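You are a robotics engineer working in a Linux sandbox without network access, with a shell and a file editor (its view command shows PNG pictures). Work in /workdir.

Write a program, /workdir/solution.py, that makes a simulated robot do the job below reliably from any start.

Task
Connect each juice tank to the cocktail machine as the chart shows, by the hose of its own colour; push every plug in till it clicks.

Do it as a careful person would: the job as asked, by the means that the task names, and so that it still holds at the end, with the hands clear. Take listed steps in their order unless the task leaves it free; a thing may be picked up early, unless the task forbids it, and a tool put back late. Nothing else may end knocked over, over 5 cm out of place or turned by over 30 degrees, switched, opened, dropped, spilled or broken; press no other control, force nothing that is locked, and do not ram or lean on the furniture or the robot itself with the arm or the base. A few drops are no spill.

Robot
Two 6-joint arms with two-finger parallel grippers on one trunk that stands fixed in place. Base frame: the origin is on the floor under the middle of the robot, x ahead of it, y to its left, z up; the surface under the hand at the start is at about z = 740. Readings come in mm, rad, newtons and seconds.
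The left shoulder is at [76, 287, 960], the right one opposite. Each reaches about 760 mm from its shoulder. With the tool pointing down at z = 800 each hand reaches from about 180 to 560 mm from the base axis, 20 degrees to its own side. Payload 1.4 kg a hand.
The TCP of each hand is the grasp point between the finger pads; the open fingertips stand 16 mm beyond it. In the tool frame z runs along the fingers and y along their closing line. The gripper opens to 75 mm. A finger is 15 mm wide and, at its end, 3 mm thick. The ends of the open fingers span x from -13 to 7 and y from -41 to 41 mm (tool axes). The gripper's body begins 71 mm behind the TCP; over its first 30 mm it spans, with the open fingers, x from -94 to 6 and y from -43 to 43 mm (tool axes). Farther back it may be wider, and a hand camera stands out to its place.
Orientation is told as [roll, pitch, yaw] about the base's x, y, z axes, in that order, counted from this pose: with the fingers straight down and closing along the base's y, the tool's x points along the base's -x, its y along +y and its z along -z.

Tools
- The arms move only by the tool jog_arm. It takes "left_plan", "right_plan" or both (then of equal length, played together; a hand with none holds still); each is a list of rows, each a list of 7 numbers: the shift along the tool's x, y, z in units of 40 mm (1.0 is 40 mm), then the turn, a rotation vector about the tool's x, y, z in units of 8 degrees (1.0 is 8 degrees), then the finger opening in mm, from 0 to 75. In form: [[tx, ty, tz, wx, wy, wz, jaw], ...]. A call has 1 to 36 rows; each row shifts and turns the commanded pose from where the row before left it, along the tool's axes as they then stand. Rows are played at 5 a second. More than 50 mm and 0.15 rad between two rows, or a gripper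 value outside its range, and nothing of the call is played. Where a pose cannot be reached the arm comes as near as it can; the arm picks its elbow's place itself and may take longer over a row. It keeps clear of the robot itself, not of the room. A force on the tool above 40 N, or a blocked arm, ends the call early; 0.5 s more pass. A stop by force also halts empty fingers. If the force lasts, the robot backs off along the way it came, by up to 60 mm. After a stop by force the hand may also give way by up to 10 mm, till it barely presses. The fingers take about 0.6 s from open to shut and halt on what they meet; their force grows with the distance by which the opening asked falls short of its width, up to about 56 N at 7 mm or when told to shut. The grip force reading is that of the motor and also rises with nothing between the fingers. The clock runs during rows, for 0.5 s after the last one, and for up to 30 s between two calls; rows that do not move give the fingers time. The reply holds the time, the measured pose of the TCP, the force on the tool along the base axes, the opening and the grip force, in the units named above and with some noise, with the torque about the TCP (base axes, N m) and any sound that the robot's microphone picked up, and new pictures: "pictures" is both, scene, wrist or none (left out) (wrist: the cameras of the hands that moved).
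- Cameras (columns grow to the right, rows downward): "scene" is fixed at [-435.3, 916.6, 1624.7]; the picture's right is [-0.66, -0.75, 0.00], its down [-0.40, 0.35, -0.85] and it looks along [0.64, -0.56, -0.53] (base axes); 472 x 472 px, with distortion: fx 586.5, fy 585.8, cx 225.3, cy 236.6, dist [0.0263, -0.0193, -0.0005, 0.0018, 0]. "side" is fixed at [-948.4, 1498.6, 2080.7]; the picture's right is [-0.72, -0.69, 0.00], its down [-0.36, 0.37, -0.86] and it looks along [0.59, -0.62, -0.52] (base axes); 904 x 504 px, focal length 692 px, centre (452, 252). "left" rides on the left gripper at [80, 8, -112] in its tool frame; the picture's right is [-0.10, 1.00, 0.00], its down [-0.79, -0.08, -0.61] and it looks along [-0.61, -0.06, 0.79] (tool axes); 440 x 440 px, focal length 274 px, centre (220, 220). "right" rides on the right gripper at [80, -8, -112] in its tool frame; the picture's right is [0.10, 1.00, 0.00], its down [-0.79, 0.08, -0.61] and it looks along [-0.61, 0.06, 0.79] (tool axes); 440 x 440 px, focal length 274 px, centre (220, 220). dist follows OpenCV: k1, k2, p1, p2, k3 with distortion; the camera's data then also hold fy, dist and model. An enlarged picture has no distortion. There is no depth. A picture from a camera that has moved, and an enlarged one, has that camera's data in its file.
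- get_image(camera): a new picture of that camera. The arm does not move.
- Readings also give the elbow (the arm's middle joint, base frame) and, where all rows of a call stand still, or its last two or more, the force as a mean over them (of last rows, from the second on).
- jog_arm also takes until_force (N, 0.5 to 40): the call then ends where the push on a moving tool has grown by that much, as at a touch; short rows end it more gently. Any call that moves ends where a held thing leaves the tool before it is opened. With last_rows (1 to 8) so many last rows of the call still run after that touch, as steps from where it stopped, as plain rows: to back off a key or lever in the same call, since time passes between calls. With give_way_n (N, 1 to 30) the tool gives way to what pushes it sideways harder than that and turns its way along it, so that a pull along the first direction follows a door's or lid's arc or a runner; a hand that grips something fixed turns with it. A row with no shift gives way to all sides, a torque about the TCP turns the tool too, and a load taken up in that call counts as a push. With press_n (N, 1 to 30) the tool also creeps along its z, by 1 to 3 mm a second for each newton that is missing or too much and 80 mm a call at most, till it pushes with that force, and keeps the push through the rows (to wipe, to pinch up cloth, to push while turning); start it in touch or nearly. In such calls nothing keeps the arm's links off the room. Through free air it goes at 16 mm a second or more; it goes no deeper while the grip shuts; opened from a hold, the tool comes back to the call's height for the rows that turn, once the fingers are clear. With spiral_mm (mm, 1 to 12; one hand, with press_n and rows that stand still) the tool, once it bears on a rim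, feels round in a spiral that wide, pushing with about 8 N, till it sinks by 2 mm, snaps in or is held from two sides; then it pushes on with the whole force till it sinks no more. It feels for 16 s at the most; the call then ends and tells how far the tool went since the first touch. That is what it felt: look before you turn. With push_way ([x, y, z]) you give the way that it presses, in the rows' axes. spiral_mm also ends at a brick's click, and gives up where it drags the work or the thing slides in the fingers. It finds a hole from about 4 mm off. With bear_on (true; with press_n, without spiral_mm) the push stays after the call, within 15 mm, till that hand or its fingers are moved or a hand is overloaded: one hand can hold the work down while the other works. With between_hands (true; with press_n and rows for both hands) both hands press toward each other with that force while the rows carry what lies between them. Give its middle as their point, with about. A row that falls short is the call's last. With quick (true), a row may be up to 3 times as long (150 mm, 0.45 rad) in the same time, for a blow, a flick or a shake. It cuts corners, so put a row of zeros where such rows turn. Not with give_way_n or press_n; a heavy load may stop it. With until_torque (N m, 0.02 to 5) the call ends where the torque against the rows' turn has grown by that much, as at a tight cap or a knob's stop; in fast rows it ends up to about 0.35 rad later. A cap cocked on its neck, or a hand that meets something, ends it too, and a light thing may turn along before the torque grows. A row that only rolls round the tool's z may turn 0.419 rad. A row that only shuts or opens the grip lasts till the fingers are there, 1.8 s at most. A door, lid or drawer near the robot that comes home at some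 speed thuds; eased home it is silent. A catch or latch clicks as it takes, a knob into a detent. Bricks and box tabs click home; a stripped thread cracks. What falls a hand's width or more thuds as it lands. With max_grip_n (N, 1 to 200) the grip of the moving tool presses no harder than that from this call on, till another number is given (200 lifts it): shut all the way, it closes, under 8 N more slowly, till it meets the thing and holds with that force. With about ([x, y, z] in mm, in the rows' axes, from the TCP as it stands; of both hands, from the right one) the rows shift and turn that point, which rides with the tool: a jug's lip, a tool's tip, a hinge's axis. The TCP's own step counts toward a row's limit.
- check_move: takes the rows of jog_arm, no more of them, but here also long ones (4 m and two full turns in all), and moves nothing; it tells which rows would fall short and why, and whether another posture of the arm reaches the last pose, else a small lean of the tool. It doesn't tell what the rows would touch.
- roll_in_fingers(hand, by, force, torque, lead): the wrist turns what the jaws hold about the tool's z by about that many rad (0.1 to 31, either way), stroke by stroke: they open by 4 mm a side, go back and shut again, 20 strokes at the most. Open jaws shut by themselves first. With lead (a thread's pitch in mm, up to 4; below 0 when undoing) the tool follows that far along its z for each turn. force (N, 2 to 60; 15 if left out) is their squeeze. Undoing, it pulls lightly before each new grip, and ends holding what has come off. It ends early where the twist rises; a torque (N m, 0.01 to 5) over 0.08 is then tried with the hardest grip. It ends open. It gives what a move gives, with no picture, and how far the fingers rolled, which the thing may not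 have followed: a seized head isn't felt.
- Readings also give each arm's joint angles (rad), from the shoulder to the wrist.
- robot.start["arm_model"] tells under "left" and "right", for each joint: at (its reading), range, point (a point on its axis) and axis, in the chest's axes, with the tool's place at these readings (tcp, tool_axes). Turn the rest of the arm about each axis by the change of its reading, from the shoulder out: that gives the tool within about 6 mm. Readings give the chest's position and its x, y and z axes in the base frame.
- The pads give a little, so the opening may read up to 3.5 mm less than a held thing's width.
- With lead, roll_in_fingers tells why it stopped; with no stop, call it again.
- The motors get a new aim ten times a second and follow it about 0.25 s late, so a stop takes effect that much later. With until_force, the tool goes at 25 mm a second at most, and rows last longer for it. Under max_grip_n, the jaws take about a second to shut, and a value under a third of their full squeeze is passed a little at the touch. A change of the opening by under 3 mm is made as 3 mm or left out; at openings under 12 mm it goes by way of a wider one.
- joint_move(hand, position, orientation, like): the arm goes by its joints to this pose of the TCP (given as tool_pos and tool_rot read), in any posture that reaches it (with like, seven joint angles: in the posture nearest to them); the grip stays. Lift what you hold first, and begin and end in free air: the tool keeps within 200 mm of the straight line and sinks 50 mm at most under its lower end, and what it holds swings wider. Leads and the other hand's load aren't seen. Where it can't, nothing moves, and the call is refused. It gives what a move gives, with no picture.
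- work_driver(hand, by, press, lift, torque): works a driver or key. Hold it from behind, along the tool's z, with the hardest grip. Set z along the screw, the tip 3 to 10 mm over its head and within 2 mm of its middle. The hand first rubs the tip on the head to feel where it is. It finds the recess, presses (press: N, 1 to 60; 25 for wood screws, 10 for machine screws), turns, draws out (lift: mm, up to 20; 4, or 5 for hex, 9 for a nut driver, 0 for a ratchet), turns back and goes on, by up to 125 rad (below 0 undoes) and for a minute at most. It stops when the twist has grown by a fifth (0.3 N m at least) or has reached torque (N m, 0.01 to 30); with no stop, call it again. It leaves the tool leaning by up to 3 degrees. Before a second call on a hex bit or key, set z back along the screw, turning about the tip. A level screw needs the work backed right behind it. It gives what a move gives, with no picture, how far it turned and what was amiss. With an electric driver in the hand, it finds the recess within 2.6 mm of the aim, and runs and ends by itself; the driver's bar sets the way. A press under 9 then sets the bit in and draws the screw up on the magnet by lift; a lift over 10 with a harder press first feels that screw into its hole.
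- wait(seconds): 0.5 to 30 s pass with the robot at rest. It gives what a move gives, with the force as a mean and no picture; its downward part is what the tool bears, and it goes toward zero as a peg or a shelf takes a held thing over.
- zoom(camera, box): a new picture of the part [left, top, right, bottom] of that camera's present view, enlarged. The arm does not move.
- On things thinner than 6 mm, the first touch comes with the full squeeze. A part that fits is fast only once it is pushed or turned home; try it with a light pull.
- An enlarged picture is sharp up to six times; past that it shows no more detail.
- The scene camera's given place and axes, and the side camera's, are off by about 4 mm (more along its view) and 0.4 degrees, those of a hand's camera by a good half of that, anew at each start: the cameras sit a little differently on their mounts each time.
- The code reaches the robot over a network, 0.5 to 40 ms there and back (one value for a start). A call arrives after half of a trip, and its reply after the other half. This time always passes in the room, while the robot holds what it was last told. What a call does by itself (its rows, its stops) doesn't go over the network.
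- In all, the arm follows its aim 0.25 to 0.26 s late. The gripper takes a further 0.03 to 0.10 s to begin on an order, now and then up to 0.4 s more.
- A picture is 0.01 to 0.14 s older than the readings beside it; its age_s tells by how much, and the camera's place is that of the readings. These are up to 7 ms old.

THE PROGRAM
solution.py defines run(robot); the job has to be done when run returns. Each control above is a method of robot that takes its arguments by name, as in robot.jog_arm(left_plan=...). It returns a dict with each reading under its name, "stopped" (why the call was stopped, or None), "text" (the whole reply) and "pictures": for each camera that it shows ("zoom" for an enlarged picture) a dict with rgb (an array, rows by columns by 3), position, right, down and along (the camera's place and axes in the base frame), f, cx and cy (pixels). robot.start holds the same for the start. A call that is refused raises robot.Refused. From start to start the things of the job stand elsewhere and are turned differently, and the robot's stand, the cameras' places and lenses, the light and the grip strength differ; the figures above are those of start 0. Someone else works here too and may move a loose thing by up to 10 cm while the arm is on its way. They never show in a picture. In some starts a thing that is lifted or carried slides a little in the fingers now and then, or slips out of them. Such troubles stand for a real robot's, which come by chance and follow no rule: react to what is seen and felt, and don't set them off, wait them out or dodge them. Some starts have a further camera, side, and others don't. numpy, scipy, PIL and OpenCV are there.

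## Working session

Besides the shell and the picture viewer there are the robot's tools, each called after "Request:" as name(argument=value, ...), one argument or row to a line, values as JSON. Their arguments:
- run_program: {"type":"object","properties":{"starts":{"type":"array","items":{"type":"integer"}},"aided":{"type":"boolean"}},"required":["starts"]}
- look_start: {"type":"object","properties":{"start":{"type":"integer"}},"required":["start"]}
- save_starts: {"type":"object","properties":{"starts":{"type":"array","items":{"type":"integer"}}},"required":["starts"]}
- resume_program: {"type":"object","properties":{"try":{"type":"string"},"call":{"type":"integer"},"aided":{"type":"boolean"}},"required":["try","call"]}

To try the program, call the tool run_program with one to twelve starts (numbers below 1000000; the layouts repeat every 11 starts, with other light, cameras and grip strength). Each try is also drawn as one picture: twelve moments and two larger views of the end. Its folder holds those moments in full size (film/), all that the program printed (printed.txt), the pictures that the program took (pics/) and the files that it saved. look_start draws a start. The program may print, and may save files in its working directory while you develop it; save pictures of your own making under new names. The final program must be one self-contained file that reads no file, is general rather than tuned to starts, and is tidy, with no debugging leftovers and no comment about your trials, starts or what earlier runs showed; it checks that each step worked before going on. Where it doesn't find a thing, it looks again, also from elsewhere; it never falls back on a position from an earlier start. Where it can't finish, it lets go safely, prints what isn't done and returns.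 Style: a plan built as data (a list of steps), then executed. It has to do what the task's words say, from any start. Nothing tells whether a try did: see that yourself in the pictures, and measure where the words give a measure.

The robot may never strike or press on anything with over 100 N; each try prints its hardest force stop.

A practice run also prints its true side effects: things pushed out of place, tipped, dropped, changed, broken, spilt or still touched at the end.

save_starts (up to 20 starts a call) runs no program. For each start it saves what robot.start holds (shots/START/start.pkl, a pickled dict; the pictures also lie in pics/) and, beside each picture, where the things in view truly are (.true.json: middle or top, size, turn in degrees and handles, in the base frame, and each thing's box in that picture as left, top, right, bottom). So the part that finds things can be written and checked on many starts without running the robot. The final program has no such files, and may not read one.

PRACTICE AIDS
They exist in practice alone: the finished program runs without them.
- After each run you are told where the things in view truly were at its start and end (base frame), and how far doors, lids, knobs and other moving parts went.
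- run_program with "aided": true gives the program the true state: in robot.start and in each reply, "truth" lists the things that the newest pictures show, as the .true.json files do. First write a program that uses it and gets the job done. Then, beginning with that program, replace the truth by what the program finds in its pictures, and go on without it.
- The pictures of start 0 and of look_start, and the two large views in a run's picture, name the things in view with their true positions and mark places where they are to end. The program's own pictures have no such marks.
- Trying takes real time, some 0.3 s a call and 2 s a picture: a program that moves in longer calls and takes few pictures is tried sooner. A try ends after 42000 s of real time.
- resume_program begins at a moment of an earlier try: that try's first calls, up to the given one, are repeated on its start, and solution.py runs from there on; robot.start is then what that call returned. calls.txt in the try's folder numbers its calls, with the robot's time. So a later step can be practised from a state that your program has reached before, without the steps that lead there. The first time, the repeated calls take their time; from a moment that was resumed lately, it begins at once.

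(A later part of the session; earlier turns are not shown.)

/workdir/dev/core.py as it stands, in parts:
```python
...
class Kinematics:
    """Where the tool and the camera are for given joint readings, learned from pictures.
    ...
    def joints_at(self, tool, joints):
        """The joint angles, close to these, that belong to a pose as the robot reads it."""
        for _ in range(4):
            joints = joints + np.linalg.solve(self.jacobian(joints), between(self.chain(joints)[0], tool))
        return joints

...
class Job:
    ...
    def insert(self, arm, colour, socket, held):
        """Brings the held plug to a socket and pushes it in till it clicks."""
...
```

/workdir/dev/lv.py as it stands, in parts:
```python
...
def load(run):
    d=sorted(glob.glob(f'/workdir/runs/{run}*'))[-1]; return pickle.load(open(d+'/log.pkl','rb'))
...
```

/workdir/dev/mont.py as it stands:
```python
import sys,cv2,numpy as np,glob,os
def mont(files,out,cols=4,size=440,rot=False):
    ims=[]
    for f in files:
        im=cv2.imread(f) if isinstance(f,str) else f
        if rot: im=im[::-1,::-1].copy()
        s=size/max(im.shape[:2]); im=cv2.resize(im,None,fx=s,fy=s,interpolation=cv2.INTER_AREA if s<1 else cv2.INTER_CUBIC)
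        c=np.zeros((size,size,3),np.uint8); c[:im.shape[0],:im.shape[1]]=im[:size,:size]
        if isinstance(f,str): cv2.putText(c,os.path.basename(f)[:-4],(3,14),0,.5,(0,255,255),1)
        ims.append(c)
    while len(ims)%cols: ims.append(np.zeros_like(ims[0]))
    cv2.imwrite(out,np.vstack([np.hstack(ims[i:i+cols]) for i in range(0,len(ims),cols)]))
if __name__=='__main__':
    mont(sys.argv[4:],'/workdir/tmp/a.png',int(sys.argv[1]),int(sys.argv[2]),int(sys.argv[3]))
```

View /workdir/runs/013_start5/film.png

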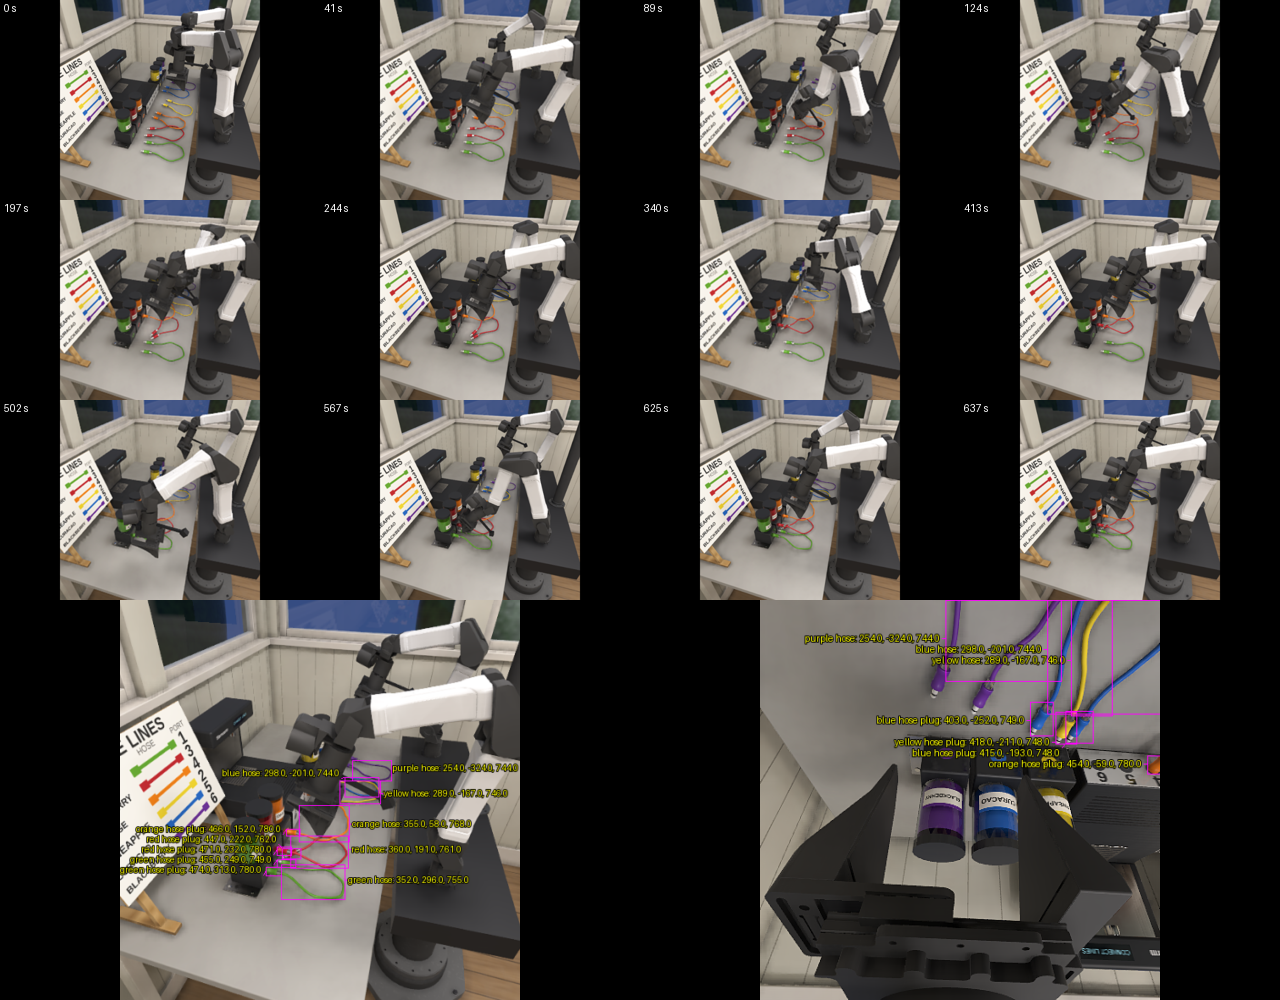

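```bash
cd /workdir && cat > dev/t14.py <<'EOF'
import sys; sys.path.insert(0,'dev')
from core import *
from lv import load
L=load(sys.argv[1]); K={s:Kinematics(L[0]['start'],s) for s in ('left','right')}
a,b=int(sys.argv[2]),int(sys.argv[3]); n=0
for i,e in enumerate(L):
    n=e.get('n') or n
    if not a<=n<=b: continue
    if 'reply' in e:
        s=e['side']; qc=K[s].joints_at(e['aim'],e['joints']); p=e['pose']; r=e['reply']
        print(i,n,e['tag'],s[0],p[:3,3].round(1),'p%.0f'%np.degrees(np.arctan2(np.hypot(p[0,2],p[1,2]),-p[2,2])),'q',e['joints'].round(2),'dq',((qc-e['joints'])*1000).round().astype(int),r[s+'_contact_force'],r[s+'_torque'],r[s+'_opening'],r.get('heard',''),r['stopped'] or '')
    else: print(i,{k:v for k,v in e.items() if k!='wall'})
EOF
python3 dev/t14.py 013 146 182; python3 dev/t14.py 013 372 380; python3 dev/lv.py 013 4 330 2 "[e for e in P if e['n']<40][:6]+[e for e in P if 140<e['n']<195][-6:]"
```

```text
128 147 look r [-130.9 -319.5  152.1] p3 q [-0.19  0.19  1.98  0.97  1.56 -0.04] dq [  0 -23 -20  10 -11 -18] [3.7, -0.6, 0.3] [-0.03, -0.03, -0.05] 75.0  
129 148 jog r [-126.8  -56.4  155.1] p2 q [0.58 0.44 1.62 1.05 1.53 0.73] dq [ -4   8 -38  15  14  -4] [-2.6, -2.7, -1.2] [0.03, -0.07, 0.06] 75.0  
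130 150 look r [-126.   -56.9  152.7] p2 q [0.58 0.44 1.62 1.05 1.53 0.73] dq [ -3   8 -40  16  14  -5] [-3.6, -2.9, 0.0] [-0.04, 0.0, 0.04] 75.0  
131 152 jog r [-134.6  -42.5   53.4] p43 q [0.97 0.39 2.22 0.24 2.28 1.32] dq [-14   2  17 -64  36 -36] [0.7, -1.3, 1.7] [-0.02, 0.02, 0.02] 27.0  
132 154 look r [-134.2  -45.4   54.5] p43 q [0.97 0.39 2.22 0.24 2.28 1.32] dq [-14   2  18 -63  36 -36] [0.1, 0.3, 1.2] [-0.03, 0.08, 0.04] 27.0  
133 155 jog r [-134.4  -41.7   31.6] p44 q [0.98 0.47 2.23 0.16 2.29 1.33] dq [-28   3  21 -66  16 -65] [-0.6, -0.3, 1.7] [-0.01, 0.01, -0.03] 27.0  
134 {'tag': 'miss', 'miss': array([-13.46,   0.14,  -7.22])}
135 157 jog r [-134.1  -41.3   31.6] p44 q [0.98 0.47 2.23 0.15 2.29 1.33] dq [-29   3  21 -63  15 -65] [-1.0, 0.9, 1.8] [0.0, 0.0, -0.04] 27.0  
136 159 jog r [-139.   -44.1  105.2] p42 q [0.97 0.27 2.12 0.51 2.27 1.34] dq [ -6 -33  -2 -23  15 -22] [0.8, 0.1, -1.6] [-0.01, -0.05, 0.02] 27.0  
137 160 jog r [-121.6   11.3  156. ] p2 q [0.71 0.62 1.33 1.14 1.52 0.87] dq [ -6  11 -38  17  16 -24] [-3.4, -2.6, -0.5] [-0.01, -0.06, -0.02] 75.0  
138 162 look r [-122.7   14.7  155.1] p2 q [0.71 0.62 1.33 1.14 1.52 0.86] dq [ -6  10 -37  15  17 -24] [-4.3, -3.1, -0.7] [0.0, -0.07, -0.04] 75.0  
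139 164 jog r [-133.3  -43.2   53.8] p43 q [0.96 0.39 2.23 0.23 2.28 1.3 ] dq [-13   2  18 -62  36 -38] [-0.6, 0.7, 1.1] [0.02, 0.07, 0.03] 27.0  
140 166 look r [-132.4  -46.6   54.2] p43 q [0.96 0.39 2.23 0.22 2.28 1.3 ] dq [-13   3  17 -60  36 -36] [0.5, 0.4, 1.7] [-0.03, 0.07, 0.07] 27.0  
141 167 jog r [-133.7  -42.    31.6] p44 q [0.97 0.47 2.23 0.16 2.29 1.32] dq [-27   1  25 -70  16 -61] [-1.1, 0.0, 1.6] [-0.01, -0.01, -0.06] 27.0  
142 {'tag': 'miss', 'miss': array([-13.07,   0.07,  -7.23])}
143 168 jog r [-121.1  -42.5   37.9] p44 q [0.94 0.46 2.21 0.15 2.28 1.28] dq [-24   4  16 -57  13 -59] [0.2, 1.4, 2.3] [-0.04, -0.05, -0.04] 27.0  
144 {'tag': 'miss', 'miss': array([-0.4 , -0.42, -0.9 ])}
145 169 jog r [-121.3  -43.9   15.8] p44 q [0.94 0.53 2.23 0.06 2.28 1.28] dq [-23   8  12 -58  13 -58] [-0.1, 0.1, 2.0] [-0.01, -0.01, -0.04] 27.0  
146 170 jog r [-121.1  -43.5   15.6] p44 q [0.94 0.53 2.23 0.06 2.28 1.28] dq [-23   7  12 -56  14 -55] [-0.7, -0.3, 3.2] [-0.05, 0.02, -0.06] 15.5  
147 171 jog r [-127.2  -47.6   73.8] p42 q [0.94 0.36 2.16 0.35 2.27 1.29] dq [ -6 -38 -11 -14  12 -21] [0.4, 0.0, -1.8] [-0.03, -0.05, 0.02] 15.5  
148 172 jog r [ -74.4 -154.4   62.3] p40 q [ 0.47  0.17  2.55 -0.27  1.91  0.52] dq [-25 -33   5 -44 -14 -50] [1.6, 2.1, -1.0] [0.01, 0.02, -0.06] 15.5  
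149 174 look r [ -74.7 -150.7   62.4] p40 q [ 0.48  0.17  2.55 -0.27  1.91  0.52] dq [-25 -34   5 -44 -13 -48] [2.2, 2.7, -0.8] [0.01, 0.03, -0.05] 15.5  
150 175 zoom r [ -74.7 -150.7   62.4] p40 q [ 0.48  0.17  2.55 -0.27  1.91  0.52] dq [-25 -34   5 -44 -13 -48] [2.2, 2.7, -0.8] [0.01, 0.03, -0.05] 15.5  
151 176 jog r [ -76.  -185.4   33.9] p40 q [ 0.36  0.25  2.66 -0.48  1.85  0.43] dq [-18  -1  -8 -39  -6 -35] [0.0, 0.9, 2.4] [-0.01, 0.07, 0.01] 15.5  
152 178 look r [ -76.3 -186.3   34.8] p40 q [ 0.36  0.25  2.65 -0.48  1.85  0.43] dq [-17  -1  -8 -39  -6 -35] [0.1, -0.2, 1.5] [-0.03, 0.05, -0.01] 15.5  
153 179 jog r [ -54.  -189.9   37.1] p41 q [ 0.31  0.29  2.59 -0.48  1.81  0.38] dq [-24   0 -30   0 -17 -38] [-1.5, 0.0, 1.7] [0.0, -0.05, -0.07] 15.5  
154 {'tag': 'miss', 'miss': array([-11.81,   1.11, -10.62])}
155 181 jog r [ -53.4 -190.2   37.3] p41 q [ 0.31  0.29  2.59 -0.48  1.81  0.38] dq [-20   0 -27  -3 -12 -38] [-2.3, -0.1, 1.7] [0.05, -0.07, -0.04] 28.5  
304 372 jog l [-25.8 348.8  51.8] p41 q [-0.05  0.4   2.33 -0.3   1.5  -0.06] dq [   9  -16 -140 -456   -3    5] [-23.7, 0.3, 1.8] [-0.01, 0.21, -0.06] 15.5  
305 373 jog l [-26.5 348.6  50.9] p41 q [-0.05  0.4   2.33 -0.31  1.5  -0.06] dq [  11  -28 -197 -665  -12    6] [5.8, -0.8, -8.2] [0.02, 0.21, 0.04] 15.5  stopped in row 4 (left hand): the arm was blocked; the commanded pose is now the measured one
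306 374 relax l [-29.  348.6  48.4] p41 q [-0.05  0.41  2.34 -0.31  1.5  -0.06] dq [ 0 -4 -3 -3 -1  0] [2.6, -0.6, -4.0] [0.0, 0.05, 0.03] 15.5  
307 375 jog l [-29.1 348.6  48.3] p41 q [-0.05  0.41  2.34 -0.31  1.5  -0.06] dq [ 0  0 -1  1  0  0] [2.6, -0.2, -4.2] [0.03, 0.08, 0.0] 15.5  
308 376 relax l [-29.1 348.9  48.3] p41 q [-0.05  0.41  2.34 -0.31  1.5  -0.06] dq [1 0 0 0 1 1] [3.6, 0.0, -4.2] [-0.01, 0.06, 0.0] 15.5  
309 377 jog l [-31.4 350.5  49.7] p46 q [-0.06  0.4   2.43 -0.47  1.49 -0.06] dq [-18 -81  49 108 -18 -18] [21.8, -1.4, -20.7] [0.01, 0.19, 0.1] 15.5  
310 378 jog l [-33.4 349.3  52.5] p45 q [-0.04  0.38  2.43 -0.46  1.55 -0.06] dq [ 106 -182   47  240   39  100] [2.5, -0.4, -2.3] [0.11, -0.1, 0.13] 15.5  stopped in row 3 (left hand): the force on the tool passed its limit at 41 N (the readings are from after the stop); the commanded pose is now the measured one
311 379 relax l [-33.3 348.6  51.9] p45 q [-0.04  0.38  2.43 -0.46  1.54 -0.06] dq [ 2 -3  0  2  9  0] [-0.6, 0.4, -0.7] [0.02, 0.0, 0.0] 15.5  
```

View /workdir/tmp/a.png

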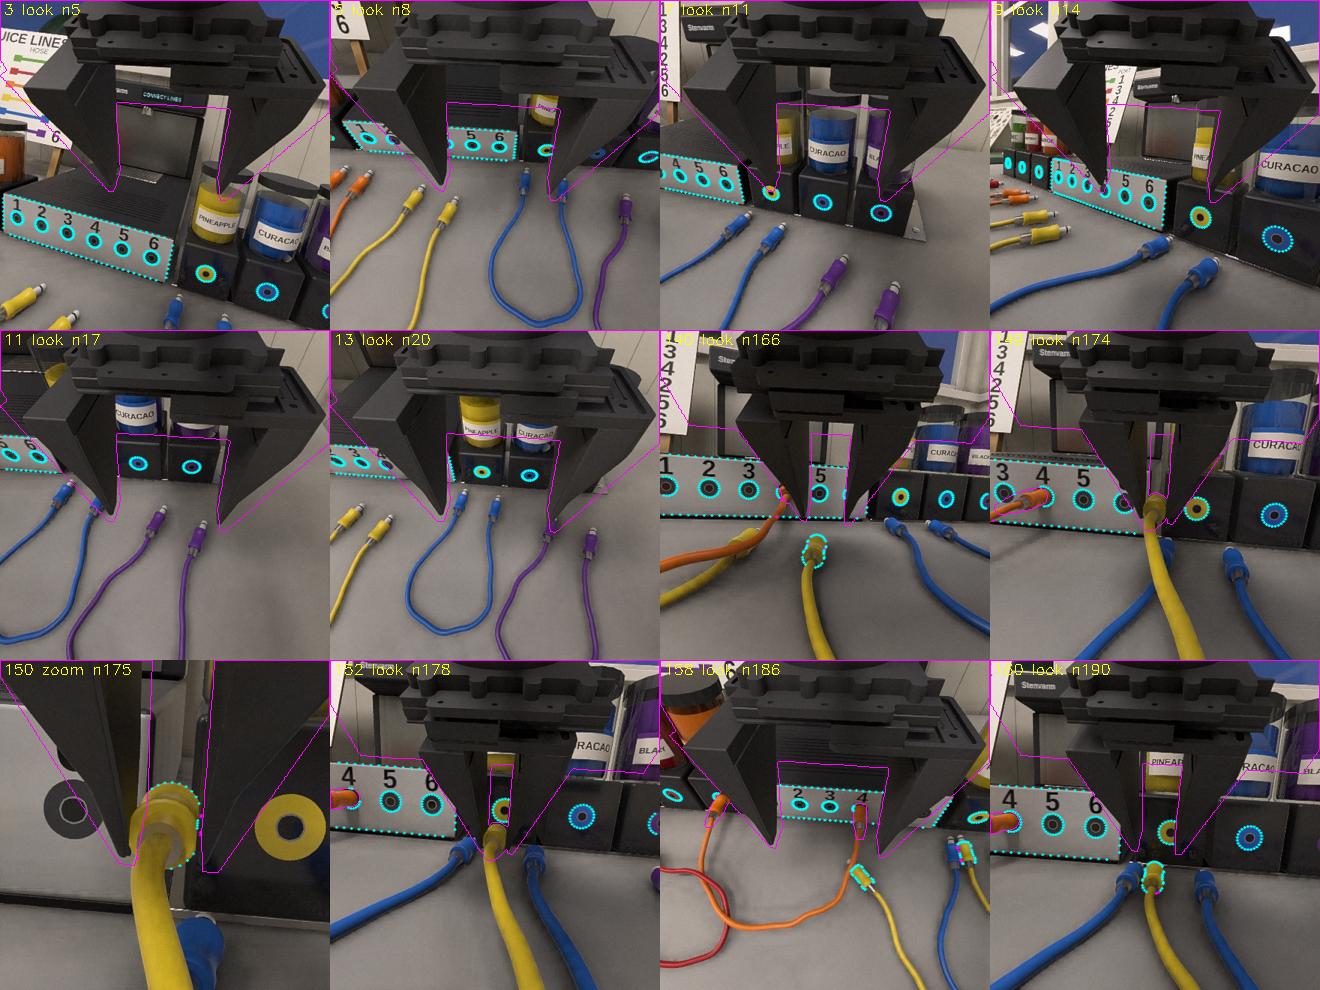

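```bash
cd /workdir && ls && wc -l src/* && cat build.sh && cat src/01_head.py src/02_geom.py src/03_view.py
```

```text
build.sh
dev
pics
runs
shots
solution.py
src
start0
tmp
   41 src/01_head.py
   64 src/02_geom.py
  121 src/03_view.py
  101 src/04_machine.py
  121 src/05_plugs.py
  314 src/07_arm.py
  230 src/08_job.py
   24 src/dbg.py
 1016 total
#!/bin/bash
# usage: build.sh [experiment.py]
cd /workdir
cat src/0*.py > dev/core.py; cat src/dbg.py >> dev/core.py
if [ -n "$1" ]; then cat dev/core.py $1 > solution.py; else sed 's/^def run(robot):$/def main(robot):/' src/0*.py > solution.py; cat src/dbg.py >> solution.py; fi
"""Connect each juice tank to the cocktail machine as the chart shows.

All places are told in the machine's frame, in mm: its origin lies on the table under the middle
of the row of ports, x points into the machine, y to the left, z up. Each arm learns how its
readings relate to that frame by watching the machine's front with its hand camera.
"""
import cv2
import numpy as np
from scipy.optimize import linear_sum_assignment
from scipy.spatial.transform import Rotation

# The machine. Sockets 0-2 and 9-11 are the tanks', 3-8 are the ports 1 to 6.
SOCKET_Y = np.array([350, 270, 190, 112.5, 67.5, 22.5, -22.5, -67.5, -112.5, -190, -270, -350])
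SOCKET_Z = 40.0
SOCKETS = np.c_[np.zeros(12), SOCKET_Y, np.full(12, SOCKET_Z)]
IS_PORT = np.abs(SOCKET_Y) < 150
RING_RADIUS = np.where(IS_PORT, 11.0, 12.2)
PANEL_TOP, PANEL_BOTTOM, PANEL_HALF = 76.4, 6.4, 138.2
HUES = {"green": 96, "red": 357, "orange": 25, "yellow": 51, "blue": 218, "purple": 270}

# A plug. Its frame lies in the middle of its coloured body, with x toward the nose.
BODY_RADIUS, WAIST_RADIUS, BODY_HALF, NOSE_END, CRIMP_END = 8.5, 7.6, 14.0, 28.0, -24.0

# The hand, in the tool's frame.
FINGERTIP = np.array([6.0, 2.6, 16.0])  # the corner nearest the table; y counts from the pad
HAND_CORNERS = np.array([(x, sign * y, z) for sign in (1, -1) for x, y, z in
                         [(-13, 18, 16), (-94, 43, -71), (-94, 60, -101), (6, 60, -71)]])
PITCH = 46.0  # tilt of the fingers at which the hand clears the tanks and its camera the table
TOOL_DOWN = np.diag([-1.0, 1.0, -1.0])

# The arm's six moving joints.
JOINTS = [0, 1, 3, 4, 5, 6]
FRICTION = np.array([0.010, 0.013, 0.018, 0.019, 0.015, 0.012])  # rad by which each one trails
STIFFNESS = np.array([80, 80, 80, 10, 10, 10]) * 1000.0  # N mm per rad
MOST_LEAD = 0.46  # rad; a joint that trails much more than this counts as blocked


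class Trouble(Exception):
    """A step did not work."""


# ---------------------------------------------------------------- geometry

def frame(position=(0, 0, 0), axes=None):
    matrix = np.eye(4)
    matrix[:3, 3] = position
    if axes is not None:
        matrix[:3, :3] = axes
    return matrix


def turn(vector):
    return cv2.Rodrigues(np.asarray(vector, float))[0]


def twist(step):
    """The frame of a shift (step[:3]) and a rotation vector (step[3:])."""
    return frame(step[:3], turn(step[3:]))


def untwist(matrix):
    return np.r_[matrix[:3, 3], Rotation.from_matrix(matrix[:3, :3]).as_rotvec()]


def between(a, b):
    """The twist that leads from frame a to frame b, in a's axes."""
    return untwist(np.linalg.inv(a) @ b)


def carry(matrix, points):
    return np.asarray(points) @ matrix[:3, :3].T + matrix[:3, 3]


def shifted(pose, x=0.0, y=0.0, z=0.0):
    return frame((x, y, z)) @ pose


def unit(vectors):
    return vectors / (np.linalg.norm(vectors, axis=-1, keepdims=True) + 1e-12)


def heading(yaw, rise=0.0):
    """Axes whose x is turned left by yaw and raised by rise (degrees)."""
    return turn([0, 0, np.radians(yaw)]) @ turn([0, -np.radians(rise), 0])


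def yaw_of(pose):
    return np.degrees(np.arctan2(pose[1, 0], pose[0, 0]))


def hand_pose(position, yaw, pitch):
    """The tool with its fingers swung forward from straight down by pitch, then turned by yaw."""
    return frame(position, heading(yaw, pitch) @ TOOL_DOWN)


def spread(shift, degrees):
    """A covariance of twists from their standard deviations."""
    return np.diag(np.r_[np.ones(3) * shift, np.radians(np.ones(3) * degrees)] ** 2)


def slopes(function, x, step=1e-5):
    value = function(x)
    return value, np.stack([(function(x + d) - value) / step for d in np.eye(len(x)) * step], -1)


# ---------------------------------------------------------------- pictures

def sample(image, pixels):
    flat = np.asarray(pixels, np.float32).reshape(-1, 2)
    padded = np.pad(flat, ((0, -len(flat) % 64 + 64), (0, 0))).reshape(-1, 64, 2)
    values = cv2.remap(image, padded, None, cv2.INTER_LINEAR, borderMode=cv2.BORDER_REPLICATE)
    return values.ravel()[:len(flat)].reshape(np.shape(pixels)[:-1])


def grey_point(rgb):
    """The picture's own colour for grey things."""
    pixels = rgb[::3, ::3].reshape(-1, 3).astype(np.float32)
    top = pixels.max(1)
    plain = pixels[(top - pixels.min(1) < 0.27 * top) & (top < 250)]
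    return np.median(plain[plain.max(1) >= np.percentile(plain.max(1), 50)], axis=0)


class View:
    """A white-balanced picture (1 is the table's brightness) and the camera's pose."""

    def __init__(self, picture, white=None, pose=None):
        self.white = grey_point(picture["rgb"]) if white is None else white
        rgb = (picture["rgb"] / self.white).astype(np.float32)
        self.raw = picture["rgb"]  # DBG
        self.grey = rgb.min(2)
        self.chroma = rgb.max(2) - self.grey
        hsv = cv2.cvtColor(rgb, cv2.COLOR_RGB2HSV)
        self.hue = hsv[..., 0]
        self.coloured = (hsv[..., 1] > 0.42) & (self.chroma > 0.14)
        self.f = picture["f"]
        self.centre = np.array([picture["cx"], picture["cy"]]) - 0.5
        self.size = np.array(rgb.shape[1::-1])
        self.hidden = np.zeros(rgb.shape[:2], np.float32)
        self.pose = pose

    def layer(self, name):
        """How strongly each pixel shows this: "grey", "chroma" or the name of a colour."""
        if name not in HUES:
            return getattr(self, name)
        return self.chroma * np.exp(-(self.hue_gap(name) / 18) ** 4)

    def hue_gap(self, colour):
        return np.abs((self.hue - HUES[colour] + 180) % 360 - 180)

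    def mask(self, colour):
        return self.coloured & (self.hue_gap(colour) < 13 + 7 * (HUES[colour] in range(90, 300)))

    def pixels(self, points):
        """Where points, given in the camera's axes, appear."""
        return self.f * points[..., :2] / np.maximum(points[..., 2:], 5.0) + self.centre

    def project(self, points):
        return self.pixels(carry(np.linalg.inv(self.pose), points))

    def rays(self, pixels):
        flat = (np.asarray(pixels) - self.centre) / self.f
        return unit(np.concatenate([flat, np.ones_like(flat[..., :1])], -1))

    def at_height(self, pixels, z):
        rays = self.rays(pixels) @ self.pose[:3, :3].T
        reach = (z - self.pose[2, 3]) / np.minimum(rays[..., 2:], -0.02)
        return self.pose[:3, 3] + rays * reach

    def shows(self, pixels, margin=3):
        inside = ((pixels > margin) & (pixels < self.size - 1 - margin)).all(-1)
        return inside & (sample(self.hidden, pixels) < 0.5)

    def hide(self, corners):
        """Marks the convex thing with these corners (camera axes) as blocking the view."""
        hull = cv2.convexHull(self.pixels(corners).clip(-9000, 9000).astype(np.int32))
        cv2.fillConvexPoly(self.hidden, hull, 1.0)

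    def edges(self, name, pixels, normals, reach):
        """Along each normal: the offset of the steepest fall of a layer, and its height."""
        steps = np.arange(-reach - 1, reach + 1.01, 0.5)
        profile = sample(self.layer(name), pixels[:, None] + steps[:, None] * normals[:, None])
        fall, steps = profile[:, :-4] - profile[:, 4:], steps[2:-2]
        best = (fall * (1 - 0.4 * (steps / reach) ** 2)).argmax(1)
        height = fall[np.arange(len(best)), best]
        near = np.abs(steps - steps[best, None]) < 1.6
        weight = np.clip(fall - 0.5 * height[:, None], 0, None) * near
        return (weight @ steps) / (weight.sum(1) + 1e-9), height


def fit_outline(view, place, outline, covariance, reaches, start=None, noise=0.5):
    """Moves a model till its outline lies on the picture's edges.

    place(x) is the model's frame in the camera's axes, with x scattered about zero by covariance.
    outline(eye) gives points, tangents, the side on which the layer falls, and the layers' names.
    Returns x, the information that the picture gave about it, which points show and which fit.
    """
    prior = np.linalg.inv(covariance)
    x = np.zeros(len(prior)) if start is None else np.array(start, float)
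    for reach in reaches:
        model = place(x)
        points, tangents, sides, names = outline(np.linalg.inv(model)[:3, 3])
        pixels, ahead, aside = (view.pixels(carry(model, points + 0.1 * d))
                                for d in (0, tangents, sides))
        normals = unit((ahead - pixels) @ [[0, -1], [1, 0]])
        normals *= np.sign(((aside - pixels) * normals).sum(1))[:, None]
        shown = view.shows(pixels) & (carry(model, points)[:, 2] > 30)
        offsets, heights = np.zeros((2, len(points)))
        for name in set(names[shown]):
            part = shown & (names == name)
            offsets[part], heights[part] = view.edges(name, pixels[part], normals[part], reach)
        found = heights > 0.07
        targets = pixels + offsets[:, None] * normals
        gaps, jacobian = slopes(
            lambda y: ((view.pixels(carry(place(y), points)) - targets) * normals).sum(1), x)
        step = np.zeros(len(x))
        for slack in np.geomspace(reach / 2, max(reach / 8, noise), 6):
            left = gaps + jacobian @ step
            weight = found / (1 + (left / slack) ** 2) ** 2 / (2 * noise) ** 2
            information = jacobian.T @ (jacobian * weight[:, None])
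            step = -np.linalg.solve(information + prior, jacobian.T @ (weight * gaps) + prior @ x)
        x = x + step
    fits = found & (np.abs(gaps + jacobian @ step) < 2 * noise)
    view.marks = getattr(view, "marks", []) + [(view.pixels(carry(place(x), points))[shown], fits[shown])]  # DBG
    return x, information, shown, fits
```

```bash
cd /workdir && cat src/04_machine.py src/05_plugs.py
```

```text
# ---------------------------------------------------------------- the machine's front

def circle(count):
    """Unit vectors all round the x axis."""
    angles = np.linspace(0, 2 * np.pi, count, endpoint=False)
    return np.c_[np.zeros(count), np.cos(angles), np.sin(angles)]


def front_outline(_eye):
    """The rings round the sockets and the rim of the light panel."""
    points, sides, names = [], [], []
    for socket, radius, port in zip(SOCKETS, RING_RADIUS, IS_PORT):
        points += list(socket + radius * circle(24))
        sides += list(-circle(24) if port else circle(24))
        names += ["grey" if port else "chroma"] * 24
    for y in np.linspace(-125, 125, 30):
        points += [(0, y, PANEL_TOP), (0, y, PANEL_BOTTOM)]
        sides += [(0, 0, 1), (0, 0, -1)]
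    for z in np.linspace(15, 68, 8):
        points += [(0, PANEL_HALF, z), (0, -PANEL_HALF, z)]
        sides += [(0, 1, 0), (0, -1, 0)]
    names += ["grey"] * (len(points) - len(names))
    return np.array(points), np.cross([1, 0, 0], sides), np.array(sides), np.array(names)


def oval_blobs(mask):
    """The middles and axes of the parts of a mask whose outer rim is an ellipse."""
    contours, links = cv2.findContours(mask.astype(np.uint8), cv2.RETR_CCOMP, cv2.CHAIN_APPROX_NONE)
    for contour, link in zip(contours, links[0] if contours else []):
        if link[3] >= 0 or not 18 <= len(contour) <= 200:
            continue
        middle, (a, b), angle = cv2.fitEllipseDirect(contour)
        if min(a, b) < max(5, 0.35 * max(a, b)):
            continue
        axes = turn([0, 0, np.radians(angle)])[:2, :2] * [a / 2, b / 2]
        radii = np.linalg.norm((contour[:, 0] - middle) @ np.linalg.inv(axes).T, axis=1)
        if np.abs(radii - 1).max() * min(a, b) / 2 < 1.4:
            yield np.array(middle), axes


def find_rings(view):
    """Things that look like a socket's ring, as (pixel, radius in pixels, whether a port's)."""
    rings, around = [], circle(8)[:, 1:]
    for middle, axes in oval_blobs(view.coloured):
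        band = np.median(sample(view.chroma, middle + 0.7 * around @ axes.T))
        if sample(view.chroma, middle[None])[0] < 0.5 * band:
            rings.append((middle, np.linalg.norm(axes, 2), False))
    panel = cv2.morphologyEx(cv2.blur(view.grey, (3, 3)), cv2.MORPH_CLOSE, np.ones((41, 41)))
    for middle, axes in oval_blobs((view.grey < 0.66 * panel) & ~view.coloured):
        if sample(view.chroma, middle + 1.3 * around @ axes.T).max() < 0.3:
            rings.append((middle, np.linalg.norm(axes, 2), True))
    return rings


def match_rings(view, place, covariance):
    """The correction x of a rough camera pose under which most rings lie on sockets, or None."""
    rings = find_rings(view)
    sizes = view.f * RING_RADIUS / np.maximum(carry(place(np.zeros(6)), SOCKETS)[:, 2], 5.0)
    pairs = [(r, s) for r, (_, radius, port) in enumerate(rings) for s in range(12)
             if port == IS_PORT[s] and 0.6 < radius / sizes[s] < 1.5]
    prior, results = np.linalg.inv(covariance), []
    for seed in pairs:
        matched, x = [seed], np.zeros(6)
        while True:
            seen, sockets = np.array([rings[r][0] for r, _ in matched]), [s for _, s in matched]
            for _ in range(2):
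                pixels, jacobian = slopes(lambda y: view.pixels(carry(place(y), SOCKETS)), x)
                rows = jacobian[sockets].reshape(-1, 6)
                left = np.linalg.inv(prior + rows.T @ rows)
                step = left @ (rows.T @ (seen - pixels[sockets]).ravel() - prior @ x)
                x, pixels = x + step, pixels + jacobian @ step
            gates = np.linalg.inv(jacobian @ left @ jacobian.transpose(0, 2, 1) + np.eye(2))
            options = [((rings[r][0] - pixels[s]) @ gates[s] @ (rings[r][0] - pixels[s]), r, s)
                       for r, s in pairs if all(r != a and s != b for a, b in matched)]
            if not options or min(options)[0] > 12 or x @ prior @ x > 40:
                break
            matched.append(min(options)[1:])
        if len(matched) >= 5 and len({IS_PORT[s] for s in sockets}) == 2:
            results.append((len(matched) - x @ prior @ x / 10, x))
    return max(results, key=lambda result: result[0])[1] if results else None


def locate(view, covariance):
    """Corrects view.pose by the machine's front; returns the information gained, or None."""
    guess = view.pose

    def place(x):
        return np.linalg.inv(guess @ twist(x))

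    rough = np.sqrt(covariance[:3, :3].trace()) > 9
    start = match_rings(view, place, covariance) if rough else np.zeros(6)
    if start is None:
        return None
    x, information, shown, fits = fit_outline(view, place, front_outline, covariance,
                                              (7, 4, 2.5, 2), start)
    if fits.sum() < max(18, 0.3 * shown.sum()):
        return None
    view.pose = guess @ twist(x)
    return information


# ---------------------------------------------------------------- plugs

AHEAD = np.array([1.0, 0.0, 0.0])
NOSE = NOSE_END * AHEAD
PLUG_HULL = np.vstack([along * AHEAD + radius * circle(12) for along, radius in
                       [(BODY_HALF, 9.7), (-BODY_HALF, 9.7), (-40, 5)]])


def plug_outline(colour, flanks=True):
    """The outline of a plug's coloured body: its flanks and the rims of its two ends."""

    def outline(eye):
        distance = max(np.hypot(eye[1], eye[2]), 1e-3)
        near = eye * [0, 1, 1] / distance
        aside = np.cross(AHEAD, near)
        parts = []
        stations = [(s, 8.35) for s in (11.5, 9, -9.5, -12)] + [(s, 7.5) for s in (5, 2, -1, -4)]
        for along, radius in stations if flanks and distance > 30 else []:
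            lean = radius / distance
            for sign in (1, -1):
                out = near * lean + sign * aside * np.sqrt(1 - lean ** 2)
                parts.append((along * AHEAD + radius * out, AHEAD, out))
        for end in (1, -1):
            facing = eye[0] * end > BODY_HALF
            steep = distance > 0.8 * abs(eye[0])
            angles = ([-72, -60, 60, 72] if steep else [-75, -60, -45, -30, 30, 45, 60, 75]) \
                if facing else np.linspace(-56, 56, 9)
            for angle in np.radians(angles):
                out = (-near if facing else near) * np.cos(angle) + aside * np.sin(angle)
                parts.append((end * BODY_HALF * AHEAD + 8.05 * out, np.cross(AHEAD, out), end * AHEAD))
        return (*map(np.array, zip(*parts)), np.full(len(parts), colour))

    return outline


def plug_pose(base, x):
    """A plug's frame, shifted by x[:3] and swung about its own y and z by x[3:]."""
    return base @ twist(np.r_[x[:3], 0, x[3:]])


def plug_marks(view, middles, directions, along, across, toward):
    """The pixels of marks on plugs: along the axis, across it and toward the camera, in mm."""
    sight = view.pose[:3, 3] - middles
    aside = unit(np.cross(directions, sight))
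    near = np.cross(aside, directions)
    grid = np.array([(a, b, toward) for a in along for b in across])
    axes = np.stack([directions, aside, near], -2)
    return view.project(middles[..., None, :] + grid @ axes)


def plug_likeness(view, colour, middles, directions):
    """How well the colour fills the bodies of plugs that lie so, and how well it ends there."""
    mask = view.mask(colour).astype(np.float32)

    def share(*marks):
        return sample(mask, plug_marks(view, middles, directions, *marks)).mean(-1)

    body = share(np.linspace(-12, 12, 9), (-6, -3, 0, 3, 6), 0)
    flanks = share(np.linspace(-11, 11, 6), (-10.5, 10.5), 0)
    ends = share((20, 23, 26), (-2, 2), 4) + share((-17, -20, -23), (-3, 0, 3), 5.5)
    return body - 0.25 * flanks - 0.25 * ends


def nose_evidence(view, colour, pose):
    """Above zero if the plug points the way its frame does: nose ahead, hose behind."""
    mask, evidence = view.mask(colour).astype(np.float32), 0.0
    for sign in (1, -1):
        def marks(*where):
            return plug_marks(view, pose[:3, 3], sign * pose[:3, 0], *where)

        shaft = sample(view.grey, marks(np.arange(17, 28, 0.5), (-1.5, 0, 1.5), 3.8)).reshape(-1, 3).mean(1)
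        ring = max(min(shaft[:i].max(), shaft[i:].max()) - shaft[i] for i in range(7, 16))
        hose = sample(mask, marks((-27, -29, -31, -33), np.arange(-4, 5), 2)).reshape(4, -1).max(1).mean()
        evidence += sign * (min(2 * ring, 1.0) + 0.8 * hose)
    return evidence


def fit_plug(view, colour, guess, doubt, reaches):
    """The pose of a plug near a guess, and the share of its outline that fits."""
    inverse = np.linalg.inv(view.pose)
    covariance = np.diag(np.r_[doubt[:3], np.radians(doubt[3:])] ** 2)
    x, _, shown, fits = fit_outline(view, lambda x: inverse @ plug_pose(guess, x),
                                    plug_outline(colour), covariance, reaches)
    return plug_pose(guess, x), fits.sum() / max(shown.sum(), 0.7 * len(shown))


def find_plugs(view, colour):
    """The plugs of a colour that lie on the table, as (pose, how sure, from 0 to 1)."""
    mask = cv2.morphologyEx(view.mask(colour).astype(np.uint8), cv2.MORPH_CLOSE, np.ones((3, 3)))
    thickness = cv2.distanceTransform(mask, cv2.DIST_L2, 5)
    pixels = np.argwhere(thickness > 2.5)[:, ::-1].astype(float)
    if not len(pixels):
        return []
    places = view.at_height(pixels, BODY_RADIUS)
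    scale = view.f / np.maximum((places - view.pose[:3, 3]) @ view.pose[:3, 2], 1)
    width = sample(thickness, pixels) / scale
    places = places[(width > 5.2) & (width < 16) & (places[:, 0] < -8) & (places[:, 0] > -300)
                    & (np.abs(places[:, 1]) < 600) & (scale > 0.55)]
    if not len(places):
        return []
    places = np.unique((places / [1.5, 1.5, 0.5]).round(), axis=0) * [1.5, 1.5, 0.5]
    yaws = np.arange(0, 360, 8)
    directions = np.array([heading(yaw)[:, 0] for yaw in yaws])
    middles, directions = np.broadcast_arrays(places[:, None], directions[None])
    scores = plug_likeness(view, colour, middles, directions)
    plugs = []
    while scores.max() > 0.6 and len(plugs) < 6:
        i, j = np.unravel_index(scores.argmax(), scores.shape)
        reach = 3.0 * view.f / np.linalg.norm(places[i] - view.pose[:3, 3])
        pose, fit = fit_plug(view, colour, frame(places[i], heading(yaws[j])), (4, 4, 1.0, 3, 12),
                             (max(reach, 3), max(reach / 2, 2.5), 2))
        evidence = nose_evidence(view, colour, pose)
        if evidence < 0:
            pose = pose @ frame(axes=heading(180))
        scores[np.linalg.norm(places - places[i], axis=1) < 9] = 0
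        if fit > 0.5 and all(np.linalg.norm(pose[:3, 3] - other[:3, 3]) > 13 for other, _ in plugs):
            plugs.append((pose, fit * min(1.0, 0.5 + abs(evidence))))
            scores[np.linalg.norm(places - pose[:3, 3], axis=1) < 12] = 0
    return sorted(plugs, key=lambda plug: -plug[1])
```

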